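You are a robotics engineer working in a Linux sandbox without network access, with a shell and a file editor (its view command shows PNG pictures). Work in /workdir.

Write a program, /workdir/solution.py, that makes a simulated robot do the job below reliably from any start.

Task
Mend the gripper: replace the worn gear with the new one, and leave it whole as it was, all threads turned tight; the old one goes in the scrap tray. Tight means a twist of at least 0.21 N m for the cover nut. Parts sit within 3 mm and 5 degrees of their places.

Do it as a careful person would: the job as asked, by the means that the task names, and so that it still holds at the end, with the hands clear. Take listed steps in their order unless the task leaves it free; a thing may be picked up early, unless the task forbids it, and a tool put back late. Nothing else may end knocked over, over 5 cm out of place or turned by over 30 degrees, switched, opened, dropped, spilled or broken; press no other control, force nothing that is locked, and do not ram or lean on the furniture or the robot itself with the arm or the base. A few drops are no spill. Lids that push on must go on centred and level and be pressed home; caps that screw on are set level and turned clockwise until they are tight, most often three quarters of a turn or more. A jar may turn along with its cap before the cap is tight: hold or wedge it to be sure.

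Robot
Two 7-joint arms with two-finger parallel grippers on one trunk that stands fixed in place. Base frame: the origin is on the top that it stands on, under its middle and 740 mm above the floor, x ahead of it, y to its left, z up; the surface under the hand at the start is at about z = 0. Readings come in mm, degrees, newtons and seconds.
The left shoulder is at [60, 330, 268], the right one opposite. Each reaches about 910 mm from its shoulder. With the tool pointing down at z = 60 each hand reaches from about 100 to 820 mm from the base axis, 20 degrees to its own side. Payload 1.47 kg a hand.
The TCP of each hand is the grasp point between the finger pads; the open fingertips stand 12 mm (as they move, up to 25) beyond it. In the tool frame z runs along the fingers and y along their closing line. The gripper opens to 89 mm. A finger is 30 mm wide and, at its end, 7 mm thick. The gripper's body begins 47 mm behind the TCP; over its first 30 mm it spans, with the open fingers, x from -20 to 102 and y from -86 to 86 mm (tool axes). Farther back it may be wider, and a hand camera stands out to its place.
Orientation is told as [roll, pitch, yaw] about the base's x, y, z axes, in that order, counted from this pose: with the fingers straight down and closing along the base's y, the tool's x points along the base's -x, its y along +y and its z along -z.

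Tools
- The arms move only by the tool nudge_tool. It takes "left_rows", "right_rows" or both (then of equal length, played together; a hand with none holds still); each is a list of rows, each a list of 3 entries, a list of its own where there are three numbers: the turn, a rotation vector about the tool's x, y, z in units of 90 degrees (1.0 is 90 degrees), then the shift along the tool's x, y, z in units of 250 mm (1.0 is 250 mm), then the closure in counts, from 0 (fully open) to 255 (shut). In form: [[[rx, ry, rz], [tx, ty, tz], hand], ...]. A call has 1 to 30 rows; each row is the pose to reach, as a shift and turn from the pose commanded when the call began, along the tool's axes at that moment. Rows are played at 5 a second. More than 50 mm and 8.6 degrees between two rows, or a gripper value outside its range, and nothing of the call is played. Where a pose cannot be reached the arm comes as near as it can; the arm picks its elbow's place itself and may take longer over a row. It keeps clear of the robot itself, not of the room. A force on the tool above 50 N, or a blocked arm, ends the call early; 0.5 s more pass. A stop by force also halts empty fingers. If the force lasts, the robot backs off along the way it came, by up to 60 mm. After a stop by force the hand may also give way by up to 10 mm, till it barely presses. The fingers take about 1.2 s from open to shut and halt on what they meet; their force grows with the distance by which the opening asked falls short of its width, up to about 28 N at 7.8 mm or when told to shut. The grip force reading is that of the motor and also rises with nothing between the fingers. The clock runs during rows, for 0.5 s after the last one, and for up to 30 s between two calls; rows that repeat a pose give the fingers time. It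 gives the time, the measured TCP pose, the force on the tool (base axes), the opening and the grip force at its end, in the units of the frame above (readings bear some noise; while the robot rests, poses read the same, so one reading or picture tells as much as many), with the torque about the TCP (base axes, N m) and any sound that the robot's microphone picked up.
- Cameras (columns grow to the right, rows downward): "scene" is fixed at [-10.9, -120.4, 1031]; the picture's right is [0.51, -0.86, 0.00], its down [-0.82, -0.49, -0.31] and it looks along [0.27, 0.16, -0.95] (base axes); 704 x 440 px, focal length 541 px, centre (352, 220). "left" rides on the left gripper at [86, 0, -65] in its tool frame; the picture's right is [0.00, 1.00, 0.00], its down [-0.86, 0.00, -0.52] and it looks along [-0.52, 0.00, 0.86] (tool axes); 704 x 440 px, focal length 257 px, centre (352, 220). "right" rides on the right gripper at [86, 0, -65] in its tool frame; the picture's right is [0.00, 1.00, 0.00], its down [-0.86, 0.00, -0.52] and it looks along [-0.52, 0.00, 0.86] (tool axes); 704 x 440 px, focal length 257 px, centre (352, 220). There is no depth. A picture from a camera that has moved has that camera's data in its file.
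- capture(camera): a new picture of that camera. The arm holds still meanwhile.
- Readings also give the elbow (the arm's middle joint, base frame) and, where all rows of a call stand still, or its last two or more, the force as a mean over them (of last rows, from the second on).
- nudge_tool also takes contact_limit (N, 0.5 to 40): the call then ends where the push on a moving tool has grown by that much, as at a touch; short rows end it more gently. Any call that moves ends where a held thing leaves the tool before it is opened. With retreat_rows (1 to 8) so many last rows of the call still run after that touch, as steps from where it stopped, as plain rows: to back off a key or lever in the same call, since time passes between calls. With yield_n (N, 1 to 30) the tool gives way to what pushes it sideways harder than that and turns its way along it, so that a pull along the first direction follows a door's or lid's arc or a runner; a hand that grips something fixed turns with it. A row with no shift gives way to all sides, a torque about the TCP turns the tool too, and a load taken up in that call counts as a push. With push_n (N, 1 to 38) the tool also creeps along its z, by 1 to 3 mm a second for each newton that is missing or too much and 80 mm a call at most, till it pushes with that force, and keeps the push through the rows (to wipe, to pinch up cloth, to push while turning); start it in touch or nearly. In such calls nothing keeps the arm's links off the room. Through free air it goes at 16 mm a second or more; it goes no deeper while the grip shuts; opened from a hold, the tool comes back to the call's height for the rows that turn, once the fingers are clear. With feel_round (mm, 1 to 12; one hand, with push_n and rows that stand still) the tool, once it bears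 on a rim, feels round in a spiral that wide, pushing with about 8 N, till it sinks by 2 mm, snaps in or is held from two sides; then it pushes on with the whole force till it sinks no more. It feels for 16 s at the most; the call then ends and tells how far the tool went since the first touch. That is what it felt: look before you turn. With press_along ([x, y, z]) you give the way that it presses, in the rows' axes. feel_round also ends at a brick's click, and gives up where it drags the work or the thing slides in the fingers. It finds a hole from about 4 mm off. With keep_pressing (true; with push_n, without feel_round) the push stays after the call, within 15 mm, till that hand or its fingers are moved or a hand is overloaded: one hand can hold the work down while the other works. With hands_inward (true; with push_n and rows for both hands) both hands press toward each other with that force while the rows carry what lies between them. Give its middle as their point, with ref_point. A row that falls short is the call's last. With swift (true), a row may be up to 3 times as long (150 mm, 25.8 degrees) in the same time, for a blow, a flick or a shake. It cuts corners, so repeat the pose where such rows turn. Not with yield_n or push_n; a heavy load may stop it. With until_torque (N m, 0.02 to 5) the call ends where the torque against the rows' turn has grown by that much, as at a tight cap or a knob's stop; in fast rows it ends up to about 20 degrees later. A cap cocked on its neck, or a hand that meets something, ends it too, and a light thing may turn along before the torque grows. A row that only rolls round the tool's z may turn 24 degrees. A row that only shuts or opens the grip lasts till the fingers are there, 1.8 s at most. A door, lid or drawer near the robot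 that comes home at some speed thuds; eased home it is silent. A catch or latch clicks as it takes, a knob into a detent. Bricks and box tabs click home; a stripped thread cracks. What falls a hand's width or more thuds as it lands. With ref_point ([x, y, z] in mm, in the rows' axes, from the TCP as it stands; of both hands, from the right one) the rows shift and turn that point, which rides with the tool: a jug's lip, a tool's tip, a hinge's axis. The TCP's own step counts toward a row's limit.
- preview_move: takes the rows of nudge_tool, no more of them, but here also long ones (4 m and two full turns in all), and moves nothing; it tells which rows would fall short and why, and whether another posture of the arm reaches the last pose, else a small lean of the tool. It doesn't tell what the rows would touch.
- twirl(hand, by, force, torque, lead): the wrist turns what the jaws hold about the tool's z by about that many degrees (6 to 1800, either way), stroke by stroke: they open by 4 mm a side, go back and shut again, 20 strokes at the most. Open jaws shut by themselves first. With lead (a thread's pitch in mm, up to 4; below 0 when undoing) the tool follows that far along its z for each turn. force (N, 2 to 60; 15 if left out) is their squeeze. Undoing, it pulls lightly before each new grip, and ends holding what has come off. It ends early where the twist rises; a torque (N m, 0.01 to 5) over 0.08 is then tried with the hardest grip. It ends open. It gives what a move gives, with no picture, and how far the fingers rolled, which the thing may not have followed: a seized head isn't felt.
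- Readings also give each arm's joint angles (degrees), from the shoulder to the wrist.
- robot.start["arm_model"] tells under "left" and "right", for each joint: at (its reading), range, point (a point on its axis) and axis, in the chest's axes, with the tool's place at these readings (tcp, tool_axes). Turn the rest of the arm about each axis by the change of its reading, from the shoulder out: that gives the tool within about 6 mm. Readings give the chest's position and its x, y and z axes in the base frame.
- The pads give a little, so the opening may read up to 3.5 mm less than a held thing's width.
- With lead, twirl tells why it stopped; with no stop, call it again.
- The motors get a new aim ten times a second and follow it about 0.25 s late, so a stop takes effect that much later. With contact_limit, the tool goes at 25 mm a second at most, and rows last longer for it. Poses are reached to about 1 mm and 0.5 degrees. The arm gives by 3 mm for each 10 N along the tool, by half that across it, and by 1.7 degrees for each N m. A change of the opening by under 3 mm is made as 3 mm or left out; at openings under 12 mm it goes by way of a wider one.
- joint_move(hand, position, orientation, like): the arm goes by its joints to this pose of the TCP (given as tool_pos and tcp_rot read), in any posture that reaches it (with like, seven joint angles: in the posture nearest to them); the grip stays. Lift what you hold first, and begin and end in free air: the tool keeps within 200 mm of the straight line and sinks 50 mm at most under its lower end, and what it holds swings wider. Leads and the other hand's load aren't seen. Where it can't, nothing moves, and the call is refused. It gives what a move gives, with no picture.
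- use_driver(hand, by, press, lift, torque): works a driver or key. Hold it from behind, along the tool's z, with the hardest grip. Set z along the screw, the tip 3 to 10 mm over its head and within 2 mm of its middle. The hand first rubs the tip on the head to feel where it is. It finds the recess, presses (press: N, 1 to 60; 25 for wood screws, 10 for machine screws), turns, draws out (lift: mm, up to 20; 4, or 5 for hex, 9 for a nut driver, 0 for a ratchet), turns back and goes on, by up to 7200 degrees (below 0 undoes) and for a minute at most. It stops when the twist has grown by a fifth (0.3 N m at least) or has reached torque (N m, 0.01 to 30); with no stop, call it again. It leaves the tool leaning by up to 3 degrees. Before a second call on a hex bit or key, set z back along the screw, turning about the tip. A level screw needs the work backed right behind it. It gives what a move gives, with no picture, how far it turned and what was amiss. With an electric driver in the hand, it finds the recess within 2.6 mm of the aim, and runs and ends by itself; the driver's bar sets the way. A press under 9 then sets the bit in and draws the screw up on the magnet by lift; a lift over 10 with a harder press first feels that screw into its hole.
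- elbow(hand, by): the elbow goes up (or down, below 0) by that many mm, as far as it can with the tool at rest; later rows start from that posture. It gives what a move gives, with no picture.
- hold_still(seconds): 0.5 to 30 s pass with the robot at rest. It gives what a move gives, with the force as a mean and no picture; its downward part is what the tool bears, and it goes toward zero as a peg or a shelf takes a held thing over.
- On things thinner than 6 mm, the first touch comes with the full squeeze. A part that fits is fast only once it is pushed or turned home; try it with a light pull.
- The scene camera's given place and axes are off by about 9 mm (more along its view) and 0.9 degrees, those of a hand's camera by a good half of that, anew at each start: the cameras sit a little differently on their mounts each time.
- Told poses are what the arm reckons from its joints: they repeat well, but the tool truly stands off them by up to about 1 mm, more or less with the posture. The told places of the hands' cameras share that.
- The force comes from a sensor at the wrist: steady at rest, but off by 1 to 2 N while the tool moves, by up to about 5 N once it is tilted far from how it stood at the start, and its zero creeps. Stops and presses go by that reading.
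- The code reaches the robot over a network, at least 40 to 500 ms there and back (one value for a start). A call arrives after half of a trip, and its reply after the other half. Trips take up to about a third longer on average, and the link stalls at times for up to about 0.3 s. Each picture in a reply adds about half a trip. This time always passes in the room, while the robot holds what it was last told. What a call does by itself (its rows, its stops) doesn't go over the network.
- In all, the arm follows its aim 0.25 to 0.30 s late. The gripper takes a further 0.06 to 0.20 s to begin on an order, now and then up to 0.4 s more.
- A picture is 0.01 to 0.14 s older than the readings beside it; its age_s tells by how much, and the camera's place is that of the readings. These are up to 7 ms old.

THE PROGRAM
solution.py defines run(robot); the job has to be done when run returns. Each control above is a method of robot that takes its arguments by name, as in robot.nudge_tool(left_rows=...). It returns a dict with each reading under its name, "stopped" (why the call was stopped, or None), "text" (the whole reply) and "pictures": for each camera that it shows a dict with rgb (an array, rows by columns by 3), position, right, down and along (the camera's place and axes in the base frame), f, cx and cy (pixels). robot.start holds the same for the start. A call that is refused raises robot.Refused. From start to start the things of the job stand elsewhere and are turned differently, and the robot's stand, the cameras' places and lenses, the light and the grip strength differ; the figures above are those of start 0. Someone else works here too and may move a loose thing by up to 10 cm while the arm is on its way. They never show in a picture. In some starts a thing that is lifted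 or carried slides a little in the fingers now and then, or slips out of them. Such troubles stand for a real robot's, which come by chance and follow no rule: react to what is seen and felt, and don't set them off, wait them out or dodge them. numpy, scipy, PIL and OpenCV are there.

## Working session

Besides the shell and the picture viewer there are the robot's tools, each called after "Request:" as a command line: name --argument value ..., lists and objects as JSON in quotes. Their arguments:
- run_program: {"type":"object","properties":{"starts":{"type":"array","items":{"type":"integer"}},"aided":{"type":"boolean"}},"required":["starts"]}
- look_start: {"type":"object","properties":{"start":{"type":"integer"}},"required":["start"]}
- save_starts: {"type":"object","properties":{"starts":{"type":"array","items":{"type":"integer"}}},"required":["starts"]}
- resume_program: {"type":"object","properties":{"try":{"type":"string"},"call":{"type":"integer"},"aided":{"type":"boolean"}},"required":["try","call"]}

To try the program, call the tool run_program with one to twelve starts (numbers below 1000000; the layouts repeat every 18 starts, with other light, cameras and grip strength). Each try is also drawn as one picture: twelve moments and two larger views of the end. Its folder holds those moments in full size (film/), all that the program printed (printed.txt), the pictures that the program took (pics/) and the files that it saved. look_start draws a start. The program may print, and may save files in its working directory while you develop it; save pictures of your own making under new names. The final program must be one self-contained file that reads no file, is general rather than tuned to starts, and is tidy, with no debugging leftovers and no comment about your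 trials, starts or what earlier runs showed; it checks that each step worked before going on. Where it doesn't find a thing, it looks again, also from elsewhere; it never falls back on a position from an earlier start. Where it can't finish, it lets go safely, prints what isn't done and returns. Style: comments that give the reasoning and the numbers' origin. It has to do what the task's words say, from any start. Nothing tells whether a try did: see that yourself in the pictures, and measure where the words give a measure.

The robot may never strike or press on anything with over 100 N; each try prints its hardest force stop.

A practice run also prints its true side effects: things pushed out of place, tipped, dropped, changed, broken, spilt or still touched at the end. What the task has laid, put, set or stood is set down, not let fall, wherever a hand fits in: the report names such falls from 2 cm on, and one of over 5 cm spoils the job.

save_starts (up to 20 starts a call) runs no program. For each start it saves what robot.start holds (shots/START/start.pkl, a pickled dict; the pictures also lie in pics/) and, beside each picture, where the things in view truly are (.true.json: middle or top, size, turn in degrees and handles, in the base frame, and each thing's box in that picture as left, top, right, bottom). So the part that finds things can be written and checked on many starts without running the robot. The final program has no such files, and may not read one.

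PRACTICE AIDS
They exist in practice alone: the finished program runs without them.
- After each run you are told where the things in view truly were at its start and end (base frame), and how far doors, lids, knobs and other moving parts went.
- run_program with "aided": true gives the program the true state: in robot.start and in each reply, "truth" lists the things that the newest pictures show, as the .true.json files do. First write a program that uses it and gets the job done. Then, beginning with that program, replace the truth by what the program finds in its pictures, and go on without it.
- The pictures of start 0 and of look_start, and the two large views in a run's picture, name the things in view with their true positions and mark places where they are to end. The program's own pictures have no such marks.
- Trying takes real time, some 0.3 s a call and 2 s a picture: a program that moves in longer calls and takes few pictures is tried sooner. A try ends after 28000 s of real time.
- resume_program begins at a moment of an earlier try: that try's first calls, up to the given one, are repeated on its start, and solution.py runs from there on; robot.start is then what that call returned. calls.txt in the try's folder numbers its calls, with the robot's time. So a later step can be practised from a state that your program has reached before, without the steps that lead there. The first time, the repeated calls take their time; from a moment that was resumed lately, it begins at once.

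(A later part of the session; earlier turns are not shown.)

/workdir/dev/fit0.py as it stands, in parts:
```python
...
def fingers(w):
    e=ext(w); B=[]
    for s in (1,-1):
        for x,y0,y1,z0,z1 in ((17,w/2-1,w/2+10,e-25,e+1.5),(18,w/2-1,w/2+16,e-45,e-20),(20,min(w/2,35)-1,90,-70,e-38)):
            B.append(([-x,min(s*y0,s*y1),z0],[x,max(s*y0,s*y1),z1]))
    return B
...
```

```bash
cd /workdir; cat > dev/p1_base.py <<'EOF'
"""Mend the rack gripper: nuts off, cover off, worn gear into the scrap tray, new gear
into mesh, cover on, nuts tight.

All places come from the hand cameras. Wire models of the parts are fitted to the edges
in their pictures; the same fit calibrates each camera's mount. Lengths are in mm and
angles in degrees. The parts' sizes were measured in hand-camera pictures.
"""
import math

import cv2
import numpy as np
from scipy.spatial.transform import Rotation


class GiveUp(Exception):
    """The job cannot be carried on; the text says why."""


class Dropped(Exception):
    """The held part has left the fingers."""


def rot_y(angle):
    c, s = math.cos(math.radians(angle)), math.sin(math.radians(angle))
    return np.array([[c, 0, s], [0, 1, 0], [-s, 0, c]])


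def rot_z(angle):
    c, s = math.cos(math.radians(angle)), math.sin(math.radians(angle))
    return np.array([[c, -s, 0], [s, c, 0], [0, 0, 1]])


def from_rotvec(degrees):
    return Rotation.from_rotvec(degrees, degrees=True).as_matrix()


def to_rotvec(matrix):
    return Rotation.from_matrix(matrix).as_rotvec(degrees=True)


def wrap(angle, period=360.0):
    return (angle + period / 2) % period - period / 2


def bearing(vector):
    return math.degrees(math.atan2(vector[1], vector[0]))


def apart(a, b):
    """Level distance between two places."""
    return math.hypot(a[0] - b[0], a[1] - b[1])


def at_height(place, z):
    return np.array([place[0], place[1], z], float)


DOWN = np.diag([-1.0, 1.0, -1.0])       # the tool's axes at roll = pitch = yaw = 0
UP = np.array([0.0, 0.0, 1.0])
FULL_OPENING = 88.8


def tip_reach(opening):
    """How far the fingertips stand beyond the TCP; measured by touching the table."""
    return float(np.interp(opening, [0, 19, 33, 54, 70, 89], [25, 25, 24.5, 21.9, 18.5, 12.1]))


EOF
cat > dev/p3_hand.py <<'EOF'
# ---------------------------------------------------------------------------- the arms

# Level reach from the shoulder with the tool pointing down, from the arm's model with a
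# margin. The wrist lies 76 mm beside the tool's axis, normally on the shoulder's side.
# Swung to the far side ("outward") it lets the tool come close to the arm's own base.
REACH = {False: (228.0, 690.0), True: (105.0, 500.0)}
HIGH = 380.0                            # well above the leaflet, the tallest thing (265)
ROLL_RANGE = 140.0                      # of the last joint's 175; the elbow's drift takes the rest


class Hand:
    """One arm, moved in base coordinates."""

    def __init__(self, robot, side):
        self.robot, self.side = robot, side
        self.sign = 1 if side == "left" else -1
        start = robot.start
        self.shoulder = (np.array(start["chest position"]) + np.array(start["chest axes"]).T
                         @ start["arm_model"][side]["point"][0])
        self.mount = np.zeros(6)        # the camera's shift and turn from its told place
        self.closure = 0
        self.read(start)
        self.trust_reading()

    def read(self, reply):
        self.reply = reply
        self.p = np.array(reply[self.side + "_tool_pos"], float)
        angles = reply[self.side + "_tcp_rot"]
        self.R = Rotation.from_euler("xyz", angles, degrees=True).as_matrix() @ DOWN
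        self.yaw = float(angles[2])
        self.force = np.array(reply[self.side + "_contact_force"], float)
        self.torque = np.array(reply[self.side + "_wrist_torque"], float)
        self.opening = float(reply[self.side + "_gripper_width"])
        self.joints = np.array(reply[self.side + "_joint angles"], float)

    def trust_reading(self):
        """Rows count from the commanded pose, which is never told: take the measured one."""
        self.aim_p, self.aim_R = self.p.copy(), self.R.copy()

    @property
    def outward(self):
        return abs(self.joints[4]) > 90 and self.joints[5] < 0

    def reaches(self, place, outward=None):
        near, far = REACH[self.outward if outward is None else outward]
        return near <= apart(place, self.shoulder) <= far

    def roll_at(self, place, yaw):
        """The last joint's angle once the tool is there; yaw counts on from self.yaw."""
        swing = wrap(bearing(place[:2] - self.shoulder[:2]) - bearing(self.p - self.shoulder))
        return self.joints[6] + self.sign * (yaw - self.yaw - swing)

    def yaws_at(self, place, yaw=0.0, period=15.0):
        """All of yaw + k * period that the last joint allows there."""
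        first = self.yaw + wrap(yaw - self.yaw, period)
        count = int(360 / period) + 1
        yaws = [first + k * period for k in range(-count, count + 1)]
        rolls = [abs(self.roll_at(np.asarray(place), y)) for y in yaws]
        return [y for y, roll in zip(yaws, rolls) if roll <= max(ROLL_RANGE, min(rolls))]

    def play(self, poses, **options):
        """One call through these poses. Returns why it stopped, or None."""
        rows = [[(to_rotvec(self.aim_R.T @ R) / 90).tolist(),
                 (self.aim_R.T @ (p - self.aim_p) / 250).tolist(), self.closure] for p, R in poses]
        self.read(self.robot.nudge_tool(**{self.side + "_rows": rows}, **options))
        stopped = self.reply["stopped"]
        end_p, end_R = poses[-1]
        line = end_p - self.aim_p
        if not stopped and np.linalg.norm(self.p - end_p) < 5:
            self.aim_p, self.aim_R = end_p.copy(), end_R.copy()
        elif stopped and "on the row's line" in stopped and apart(line, (0, 0)) < 2:
            self.aim_p[2] = self.p[2]
        else:
            self.trust_reading()
        return stopped

    def follow(self, places, yaw=None, pitch=0.0, step=30.0, **options):
        """Along straight lines through the places, turning to yaw on the way; pitch leans
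        the tool about the fingers' closing line. Returns why it stopped, or None."""
        start_yaw = self.yaw + wrap(bearing(self.aim_R[:, 1]) - 90 - self.yaw)
        turn = 0.0 if yaw is None else yaw - start_yaw
        lean = to_rotvec((rot_z(start_yaw) @ DOWN).T @ self.aim_R)
        end_lean = lean if pitch is None else np.array([0, pitch, 0])
        corners = np.array([self.aim_p, *places], float)
        lengths = np.r_[0, np.cumsum(np.linalg.norm(np.diff(corners, axis=0), axis=1) + 1e-6)]
        # A row may turn by 8.6 degrees at the most.
        count = max(1, math.ceil(lengths[-1] / step),
                    math.ceil((abs(turn) + np.linalg.norm(end_lean - lean)) / 8))
        poses = []
        for share in np.arange(1, count + 1) / count:
            p = np.array([np.interp(share * lengths[-1], lengths, corners[:, i]) for i in range(3)])
            R = rot_z(start_yaw + share * turn) @ DOWN @ from_rotvec(lean + share * (end_lean - lean))
            poses.append((p, R))
        poses.append(poses[-1])         # the arm lags by a row and more
        for first in range(0, len(poses), 20):      # 20 rows stay under half a turn
            stopped = self.play(poses[first:first + 20], **options)
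            if stopped:
                return stopped
        return None

    def set_opening(self, opening):
        self.closure = round(255 * (1 - opening / FULL_OPENING))
        self.play([(self.aim_p, self.aim_R)] * 2)

    def swing_wrist(self, outward):
        """Changes the posture, high up and out to the arm's own side, where nothing stands."""
        spot = at_height(self.shoulder + rot_z(20 * self.sign) @ [300, 0, 0], HIGH + 40)
        self.follow([at_height(self.p, HIGH + 40), spot], min(self.yaws_at(spot), key=lambda y: abs(y - self.yaw)))
        yaw = self.sign * (20 + 90)
        like = [-10, 0, -15, 130, 160, -50, 90] if outward else [-20, -30, 0, 120, 0, 90, -90]
        self.read(self.robot.joint_move(hand=self.side, position=spot.tolist(),
                                        orientation=[0, 0, yaw], like=like))
        self.trust_reading()


EOF
cat dev/p1_base.py dev/p3_hand.py > solution.py; cat >> solution.py <<'EOF'
import pickle
def run(robot):
    L=Hand(robot,'left'); A=Hand(robot,'right')
    T={t['name']:t for t in robot.start['truth']}
    rec=[]
    def shot(H,tag):
        r=robot.capture(camera=H.side)
        rec.append(dict(tag=tag,side=H.side,pic=r['pictures'][H.side],p=H.p,R=H.R,w=H.opening,q=H.joints,truth=r['truth']))
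    def log(H,t): print(t,H.p,round(H.yaw),H.joints.round().astype(int).tolist(),(H.reply['stopped'] or '')[:80])
    for H in (L,A):
        tgt=np.array([260,190*H.sign,HIGH])
        y=min(H.yaws_at(tgt,0,5),key=lambda y:abs(wrap(y)))
        H.follow([at_height(H.p,max(H.p[2],HIGH-30)),tgt],y,step=40)
    for H in (L,A): shot(H,'survey')
    log(L,'L'); log(A,'R')
    for t in rec[0]['truth']+rec[1]['truth']: T.setdefault(t['name'],t)
    g=np.array(T['new gear']['centre']); c=np.array(T['gripper cover']['centre'])
    if not L.reaches(g):
        A.follow([np.array([340,-430,HIGH])],min(A.yaws_at(np.array([340,-430,HIGH])),key=lambda y:abs(y-A.yaw)),step=40)
        L.swing_wrist(True); log(L,'flip')
        y=min(L.yaws_at(g),key=lambda y:abs(wrap(y-bearing(g-L.shoulder)-120)))
        L.follow([at_height(g,200)],y); shot(L,'g200'); L.set_opening(36)
        L.follow([at_height(g,80)]); shot(L,'g80');  log(L,'g80')
        L.follow([at_height(g,52)]); log(L,'g52'); robot.capture(camera='scene')
        L.follow([at_height(g,130),at_height(c,130)],min(L.yaws_at(c),key=lambda y:abs(y-L.yaw))); log(L,'fix')
        L.swing_wrist(False); log(L,'back')
    pickle.dump(rec,open('rec.pkl','wb'))
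EOF
cat > dev/last.sh <<'EOF'
#!/bin/bash
# prints printed.txt of all runs of the newest call
cd /workdir/runs; n=$(ls | sort | tail -1 | cut -d_ -f1); for d in $(ls -d ${n}_* | sort -V); do echo "== $d"; cat $d/printed.txt | cut -c1-${1:-200}; done
EOF
chmod +x dev/last.sh
```

```text
(no output)
```

Request:
run_program --starts '[0,1,7,13]' --aided true

```text
start 0: the program crashed; ended at 31 s after 17 calls; force stops 0; side effects: none; picture: runs/013_start0/film.png
truly, at the start (base frame, mm): short jaw middle [316.0, 102.0, 46.0], turned -90.0 degrees; long jaw middle [337.0, 137.0, 46.0], turned -90.0 degrees; new gear middle [202.0, 304.0, 11.0], turned -178.0 degrees; gripper cover middle [375.0, 120.0, 60.0], turned -90.0 degrees; cover nut middle [375.0, 182.0, 63.0], turned -90.0 degrees; cover nut middle [375.0, 58.0, 63.0], turned -90.0 degrees; grip scrap top [335.0, -260.0, 4.0], turned -90.0 degrees; gripper leaflet middle [608.0, 202.0, 133.0], turned -84.0 degrees; scrap tray middle [335.0, -260.0, 15.0], turned -90.0 degrees
truly, at the end (base frame, mm): short jaw middle [316.0, 102.0, 46.0], turned -90.0 degrees; long jaw middle [337.0, 137.0, 46.0], turned -90.0 degrees; new gear middle [202.0, 304.0, 11.0], turned -178.0 degrees; gripper cover middle [375.0, 120.0, 60.0], turned -90.0 degrees; cover nut middle [375.0, 182.0, 63.0], turned -90.0 degrees; cover nut middle [375.0, 58.0, 63.0], turned -90.0 degrees; grip scrap top [335.0, -260.0, 4.0], turned -90.0 degrees; gripper leaflet middle [608.0, 202.0, 133.0], turned -84.0 degrees; scrap tray middle [335.0, -260.0, 15.0], turned -90.0 degrees
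L [259.6 190.2 379.4] 0 [66, -47, -17, 128, -13, 98, -127] 
R [ 260.5 -190.   379.7] -5 [41, -44, -3, 128, -2, 96, -137] 
flip [342.2 432.5 420. ] 110 [43, -5, -58, 88, 176, -95, 95] 
g80 [201.9 303.   80.1] 105 [41, -20, -23, 163, 167, -36, 134] 
g52 [202.2 302.9  52.5] 105 [42, -13, -26, 164, 169, -28, 132] 
fix [375.6 118.8 130.7] 90 [166, -30, -117, 113, 148, -57, 155] 
Traceback (most recent call last):
  File "solution.py", line 208, in run
    L.swing_wrist(False); log(L,'back')
    ~~~~~~~~~~~~~^^^^^^^
  File "solution.py", line 175, in swing_wrist
    self.follow([at_height(self.p, HIGH + 40), spot], min(self.yaws_at(spot), key=lambda y: abs(y - self.yaw)))
    ~~~~~~~~~~~^^^^^^^^^^^^^^^^^^^^^^^^^^^^^^^^^^^^^^^^^^^^^^^^^^^^^^^^^^^^^^^^^^^^^^^^^^^^^^^^^^^^^^^^^^^^^^^^
  File "solution.py", line 163, in follow
    stopped = self.play(poses[first:first + 20], **options)
  File "solution.py", line 132, in play
    self.read(self.robot.nudge_tool(**{self.side + "_rows": rows}, **options))
              ~~~~~~~~~~~~~~~~~~~~~^^^^^^^^^^^^^^^^^^^^^^^^^^^^^^^^^^^^^^^^^^
Refused: row 1 steps farther than a row can; nothing moved

start 1: the program ran to its end; ended at 29 s after 18 calls; force stops 1, the hardest at 55 N; side effects: none; picture: runs/013_start1/film.png
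truly, at the start (base frame, mm): short jaw middle [292.0, -128.0, 46.0], turned -45.0 degrees; long jaw middle [282.0, -89.0, 46.0], turned -45.0 degrees; new gear middle [153.0, 227.0, 11.0], turned 8.0 degrees; gripper cover middle [322.0, -74.0, 60.0], turned -45.0 degrees; cover nut middle [278.0, -30.0, 63.0], turned -45.0 degrees; cover nut middle [366.0, -118.0, 63.0], turned -45.0 degrees; grip scrap top [562.0, -371.0, 4.0], turned -45.0 degrees; gripper leaflet middle [566.0, 13.0, 133.0], turned -58.0 degrees; scrap tray middle [562.0, -371.0, 15.0], turned -45.0 degrees
truly, at the end (base frame, mm): short jaw middle [292.0, -128.0, 46.0], turned -45.0 degrees; long jaw middle [282.0, -89.0, 46.0], turned -45.0 degrees; new gear middle [153.0, 227.0, 11.0], turned 8.0 degrees; gripper cover middle [322.0, -74.0, 60.0], turned -45.0 degrees; cover nut middle [278.0, -30.0, 63.0], turned -45.0 degrees; cover nut middle [366.0, -118.0, 63.0], turned -45.0 degrees; grip scrap top [562.0, -371.0, 4.0], turned -45.0 degrees; scrap tray middle [562.0, -371.0, 15.0], turned -45.0 degrees
L [259.5 189.5 380.1] 5 [36, -44, 0, 128, 0, 96, -139] 
R [ 259.6 -189.7  380. ] 0 [78, -50, -22, 127, -17, 100, -120] 
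flip [392.3 344.6 593. ] 70 [1, -63, -14, 142, 63, 40, -83] stopped (left hand): the force on the tool passed its limit at 55 N (the reading
g80 [152.3 224.5 103.5] 74 [96, -115, -58, 181, -57, 114, -9] 
g52 [152.6 224.1 101.3] 74 [96, -116, -59, 181, -58, 115, -9] 
fix [142.8 225.7 116.8] 74 [94, -112, -50, 181, -49, 110, -10] stopped in row 3 (left hand): the arm was blocked (forearm on something outside)
back [140.  227.  134.7] 74 [96, -108, -43, 178, -42, 108, -11] stopped (left hand): the arm was blocked (forearm on something outside); the com

start 7: the program ran to its end; ended at 56 s after 20 calls; force stops 0; side effects: none; picture: runs/013_start7/film.png
truly, at the start (base frame, mm): short jaw middle [216.0, 102.0, 46.0], turned -90.0 degrees; long jaw middle [237.0, 137.0, 46.0], turned -90.0 degrees; new gear middle [244.0, 457.0, 11.0], turned -163.0 degrees; gripper cover middle [275.0, 120.0, 60.0], turned -90.0 degrees; cover nut middle [275.0, 182.0, 63.0], turned -90.0 degrees; cover nut middle [275.0, 58.0, 63.0], turned -90.0 degrees; grip scrap top [235.0, -260.0, 4.0], turned -90.0 degrees; gripper leaflet middle [512.0, -12.0, 133.0], turned -101.0 degrees; scrap tray middle [235.0, -260.0, 15.0], turned -90.0 degrees
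truly, at the end (base frame, mm): short jaw middle [216.0, 102.0, 46.0], turned -90.0 degrees; long jaw middle [237.0, 137.0, 46.0], turned -90.0 degrees; new gear middle [244.0, 457.0, 11.0], turned -163.0 degrees; gripper cover middle [275.0, 120.0, 60.0], turned -90.0 degrees; cover nut middle [275.0, 182.0, 63.0], turned -90.0 degrees; cover nut middle [275.0, 58.0, 63.0], turned -90.0 degrees; grip scrap top [235.0, -260.0, 4.0], turned -90.0 degrees; scrap tray middle [235.0, -260.0, 15.0], turned -90.0 degrees
L [260.2 190.2 379.6] 10 [28, -44, 4, 128, 3, 96, -139] 
R [ 259.3 -190.4  380. ] -5 [38, -44, -2, 128, -1, 96, -138] 
flip [342.6 432.7 419.9] 110 [47, -5, -61, 88, 176, -95, 95] 
g80 [243.8 457.4  80.1] 150 [34, -7, -65, 148, 170, -36, 128] 
g52 [244.  457.3  52. ] 150 [69, -10, -97, 149, 160, -31, 140] 
fix [275.2 120.1 129.9] 60 [155, -14, -102, 130, 161, -48, 126] 
back [342.8 432.2 420.1] 110 [-17, -31, -2, 113, -1, 98, -89]

start 13: the program ran to its end; ended at 57 s after 20 calls; force stops 0; side effects: none; picture: runs/013_start13/film.png
truly, at the start (base frame, mm): short jaw middle [166.0, 153.0, 46.0], turned -90.0 degrees; long jaw middle [186.0, 187.0, 46.0], turned -90.0 degrees; new gear middle [218.0, 417.0, 11.0], turned 174.0 degrees; gripper cover middle [225.0, 170.0, 60.0], turned -90.0 degrees; cover nut middle [225.0, 232.0, 63.0], turned -90.0 degrees; cover nut middle [225.0, 108.0, 63.0], turned -90.0 degrees; grip scrap top [185.0, -210.0, 4.0], turned -90.0 degrees; gripper leaflet middle [440.0, 273.0, 133.0], turned -81.0 degrees
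truly, at the end (base frame, mm): short jaw middle [166.0, 153.0, 46.0], turned -90.0 degrees; long jaw middle [186.0, 187.0, 46.0], turned -90.0 degrees; new gear middle [218.0, 417.0, 11.0], turned 174.0 degrees; gripper cover middle [225.0, 170.0, 60.0], turned -90.0 degrees; cover nut middle [225.0, 232.0, 63.0], turned -90.0 degrees; cover nut middle [225.0, 108.0, 63.0], turned -90.0 degrees; grip scrap top [185.0, -210.0, 4.0], turned -90.0 degrees; gripper leaflet middle [440.0, 273.0, 133.0], turned -81.0 degrees
L [260.1 189.7 379.5] 15 [58, -46, -13, 128, -9, 97, -117] 
R [ 259.7 -189.9  379.4] -5 [21, -44, 8, 128, 6, 96, -148] 
flip [342.  432.8 420. ] 110 [47, -6, -61, 88, 175, -94, 96] 
g80 [216.5 416.7  80. ] 150 [25, -16, -44, 157, 161, -36, 147] 
g52 [216.3 417.1  52.5] 150 [28, -9, -51, 158, 165, -29, 140] 
fix [222.9 170.2 130.3] 75 [69, -9, -22, 144, 175, -45, 125] 
back [341.8 432.5 420.1] 110 [-18, -31, -1, 114, -1, 97, -89]
```

```bash
cd /workdir && ls -la . dev runs && cat dev/p1_base.py dev/p3_hand.py
```

```text
.:
total 40
drwxr-xr-x  7 agent agent 4096 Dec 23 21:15 .
drwxr-xr-x 22 root  root  4096 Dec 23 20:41 ..
drwxr-xr-x  2 agent agent 4096 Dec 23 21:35 dev
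drwxr-xr-x  2 agent agent 4096 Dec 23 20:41 pics
drwxr-xr-x 21 agent agent 4096 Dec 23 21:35 runs
drwxr-xr-x 20 agent agent 4096 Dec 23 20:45 shots
-rw-r--r--  1 agent agent 9338 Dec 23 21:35 solution.py
drwxr-xr-x  3 agent agent 4096 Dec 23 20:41 start0

dev:
total 48
drwxr-xr-x 2 agent agent 4096 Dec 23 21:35 .
drwxr-xr-x 7 agent agent 4096 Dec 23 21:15 ..
-rw-r--r-- 1 agent agent 4178 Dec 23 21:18 fit0.py
-rw-r--r-- 1 agent agent 2063 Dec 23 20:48 kin.py
-rwxr-xr-x 1 agent agent  220 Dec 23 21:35 last.sh
-rw-r--r-- 1 agent agent 3475 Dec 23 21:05 lib0.py
-rw-r--r-- 1 agent agent  567 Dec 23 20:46 mont.py
-rw-r--r-- 1 agent agent 1288 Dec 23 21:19 old.py
-rw-r--r-- 1 agent agent 1809 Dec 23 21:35 p1_base.py
-rw-r--r-- 1 agent agent 5992 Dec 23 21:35 p3_hand.py

runs:
total 84
drwxr-xr-x 21 agent agent 4096 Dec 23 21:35 .
drwxr-xr-x  7 agent agent 4096 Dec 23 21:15 ..
drwxr-xr-x  4 agent agent 4096 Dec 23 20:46 002_start0
drwxr-xr-x  4 agent agent 4096 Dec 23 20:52 003_start0
drwxr-xr-x  4 agent agent 4096 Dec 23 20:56 004_start0
drwxr-xr-x  4 agent agent 4096 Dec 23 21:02 005_start0
drwxr-xr-x  4 agent agent 4096 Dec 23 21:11 006_start0
drwxr-xr-x  4 agent agent 4096 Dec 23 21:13 007_start0
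drwxr-xr-x  4 agent agent 4096 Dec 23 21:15 008_start0
drwxr-xr-x  4 agent agent 4096 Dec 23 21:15 008_start1
drwxr-xr-x  4 agent agent 4096 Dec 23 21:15 008_start4
drwxr-xr-x  4 agent agent 4096 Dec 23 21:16 009_start0
drwxr-xr-x  4 agent agent 4096 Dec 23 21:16 009_start1
drwxr-xr-x  4 agent agent 4096 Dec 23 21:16 009_start4
drwxr-xr-x  4 agent agent 4096 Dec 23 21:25 010_start0
drwxr-xr-x  4 agent agent 4096 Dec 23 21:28 011_start0
drwxr-xr-x  4 agent agent 4096 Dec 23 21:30 012_start0
drwxr-xr-x  4 agent agent 4096 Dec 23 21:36 013_start0
drwxr-xr-x  4 agent agent 4096 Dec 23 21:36 013_start1
drwxr-xr-x  4 agent agent 4096 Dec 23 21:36 013_start13
drwxr-xr-x  4 agent agent 4096 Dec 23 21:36 013_start7
"""Mend the rack gripper: nuts off, cover off, worn gear into the scrap tray, new gear
into mesh, cover on, nuts tight.

All places come from the hand cameras. Wire models of the parts are fitted to the edges
in their pictures; the same fit calibrates each camera's mount. Lengths are in mm and
angles in degrees. The parts' sizes were measured in hand-camera pictures.
"""
import math

import cv2
import numpy as np
from scipy.spatial.transform import Rotation


class GiveUp(Exception):
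    """The job cannot be carried on; the text says why."""


class Dropped(Exception):
    """The held part has left the fingers."""


def rot_y(angle):
    c, s = math.cos(math.radians(angle)), math.sin(math.radians(angle))
    return np.array([[c, 0, s], [0, 1, 0], [-s, 0, c]])


def rot_z(angle):
    c, s = math.cos(math.radians(angle)), math.sin(math.radians(angle))
    return np.array([[c, -s, 0], [s, c, 0], [0, 0, 1]])


def from_rotvec(degrees):
    return Rotation.from_rotvec(degrees, degrees=True).as_matrix()


def to_rotvec(matrix):
    return Rotation.from_matrix(matrix).as_rotvec(degrees=True)


def wrap(angle, period=360.0):
    return (angle + period / 2) % period - period / 2


def bearing(vector):
    return math.degrees(math.atan2(vector[1], vector[0]))


def apart(a, b):
    """Level distance between two places."""
    return math.hypot(a[0] - b[0], a[1] - b[1])


def at_height(place, z):
    return np.array([place[0], place[1], z], float)


DOWN = np.diag([-1.0, 1.0, -1.0])       # the tool's axes at roll = pitch = yaw = 0
UP = np.array([0.0, 0.0, 1.0])
FULL_OPENING = 88.8


def tip_reach(opening):
    """How far the fingertips stand beyond the TCP; measured by touching the table."""
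    return float(np.interp(opening, [0, 19, 33, 54, 70, 89], [25, 25, 24.5, 21.9, 18.5, 12.1]))


# ---------------------------------------------------------------------------- the arms

# Level reach from the shoulder with the tool pointing down, from the arm's model with a
# margin. The wrist lies 76 mm beside the tool's axis, normally on the shoulder's side.
# Swung to the far side ("outward") it lets the tool come close to the arm's own base.
REACH = {False: (228.0, 690.0), True: (105.0, 500.0)}
HIGH = 380.0                            # well above the leaflet, the tallest thing (265)
ROLL_RANGE = 140.0                      # of the last joint's 175; the elbow's drift takes the rest


class Hand:
    """One arm, moved in base coordinates."""

    def __init__(self, robot, side):
        self.robot, self.side = robot, side
        self.sign = 1 if side == "left" else -1
        start = robot.start
        self.shoulder = (np.array(start["chest position"]) + np.array(start["chest axes"]).T
                         @ start["arm_model"][side]["point"][0])
        self.mount = np.zeros(6)        # the camera's shift and turn from its told place
        self.closure = 0
        self.read(start)
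        self.trust_reading()

    def read(self, reply):
        self.reply = reply
        self.p = np.array(reply[self.side + "_tool_pos"], float)
        angles = reply[self.side + "_tcp_rot"]
        self.R = Rotation.from_euler("xyz", angles, degrees=True).as_matrix() @ DOWN
        self.yaw = float(angles[2])
        self.force = np.array(reply[self.side + "_contact_force"], float)
        self.torque = np.array(reply[self.side + "_wrist_torque"], float)
        self.opening = float(reply[self.side + "_gripper_width"])
        self.joints = np.array(reply[self.side + "_joint angles"], float)

    def trust_reading(self):
        """Rows count from the commanded pose, which is never told: take the measured one."""
        self.aim_p, self.aim_R = self.p.copy(), self.R.copy()

    @property
    def outward(self):
        return abs(self.joints[4]) > 90 and self.joints[5] < 0

    def reaches(self, place, outward=None):
        near, far = REACH[self.outward if outward is None else outward]
        return near <= apart(place, self.shoulder) <= far

    def roll_at(self, place, yaw):
        """The last joint's angle once the tool is there; yaw counts on from self.yaw."""
        swing = wrap(bearing(place[:2] - self.shoulder[:2]) - bearing(self.p - self.shoulder))
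        return self.joints[6] + self.sign * (yaw - self.yaw - swing)

    def yaws_at(self, place, yaw=0.0, period=15.0):
        """All of yaw + k * period that the last joint allows there."""
        first = self.yaw + wrap(yaw - self.yaw, period)
        count = int(360 / period) + 1
        yaws = [first + k * period for k in range(-count, count + 1)]
        rolls = [abs(self.roll_at(np.asarray(place), y)) for y in yaws]
        return [y for y, roll in zip(yaws, rolls) if roll <= max(ROLL_RANGE, min(rolls))]

    def play(self, poses, **options):
        """One call through these poses. Returns why it stopped, or None."""
        rows = [[(to_rotvec(self.aim_R.T @ R) / 90).tolist(),
                 (self.aim_R.T @ (p - self.aim_p) / 250).tolist(), self.closure] for p, R in poses]
        self.read(self.robot.nudge_tool(**{self.side + "_rows": rows}, **options))
        stopped = self.reply["stopped"]
        end_p, end_R = poses[-1]
        line = end_p - self.aim_p
        if not stopped and np.linalg.norm(self.p - end_p) < 5:
            self.aim_p, self.aim_R = end_p.copy(), end_R.copy()
        elif stopped and "on the row's line" in stopped and apart(line, (0, 0)) < 2:
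            self.aim_p[2] = self.p[2]
        else:
            self.trust_reading()
        return stopped

    def follow(self, places, yaw=None, pitch=0.0, step=30.0, **options):
        """Along straight lines through the places, turning to yaw on the way; pitch leans
        the tool about the fingers' closing line. Returns why it stopped, or None."""
        start_yaw = self.yaw + wrap(bearing(self.aim_R[:, 1]) - 90 - self.yaw)
        turn = 0.0 if yaw is None else yaw - start_yaw
        lean = to_rotvec((rot_z(start_yaw) @ DOWN).T @ self.aim_R)
        end_lean = lean if pitch is None else np.array([0, pitch, 0])
        corners = np.array([self.aim_p, *places], float)
        lengths = np.r_[0, np.cumsum(np.linalg.norm(np.diff(corners, axis=0), axis=1) + 1e-6)]
        # A row may turn by 8.6 degrees at the most.
        count = max(1, math.ceil(lengths[-1] / step),
                    math.ceil((abs(turn) + np.linalg.norm(end_lean - lean)) / 8))
        poses = []
        for share in np.arange(1, count + 1) / count:
            p = np.array([np.interp(share * lengths[-1], lengths, corners[:, i]) for i in range(3)])
            R = rot_z(start_yaw + share * turn) @ DOWN @ from_rotvec(lean + share * (end_lean - lean))
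            poses.append((p, R))
        poses.append(poses[-1])         # the arm lags by a row and more
        for first in range(0, len(poses), 20):      # 20 rows stay under half a turn
            stopped = self.play(poses[first:first + 20], **options)
            if stopped:
                return stopped
        return None

    def set_opening(self, opening):
        self.closure = round(255 * (1 - opening / FULL_OPENING))
        self.play([(self.aim_p, self.aim_R)] * 2)

    def swing_wrist(self, outward):
        """Changes the posture, high up and out to the arm's own side, where nothing stands."""
        spot = at_height(self.shoulder + rot_z(20 * self.sign) @ [300, 0, 0], HIGH + 40)
        self.follow([at_height(self.p, HIGH + 40), spot], min(self.yaws_at(spot), key=lambda y: abs(y - self.yaw)))
        yaw = self.sign * (20 + 90)
        like = [-10, 0, -15, 130, 160, -50, 90] if outward else [-20, -30, 0, 120, 0, 90, -90]
        self.read(self.robot.joint_move(hand=self.side, position=spot.tolist(),
                                        orientation=[0, 0, yaw], like=like))
        self.trust_reading()
```

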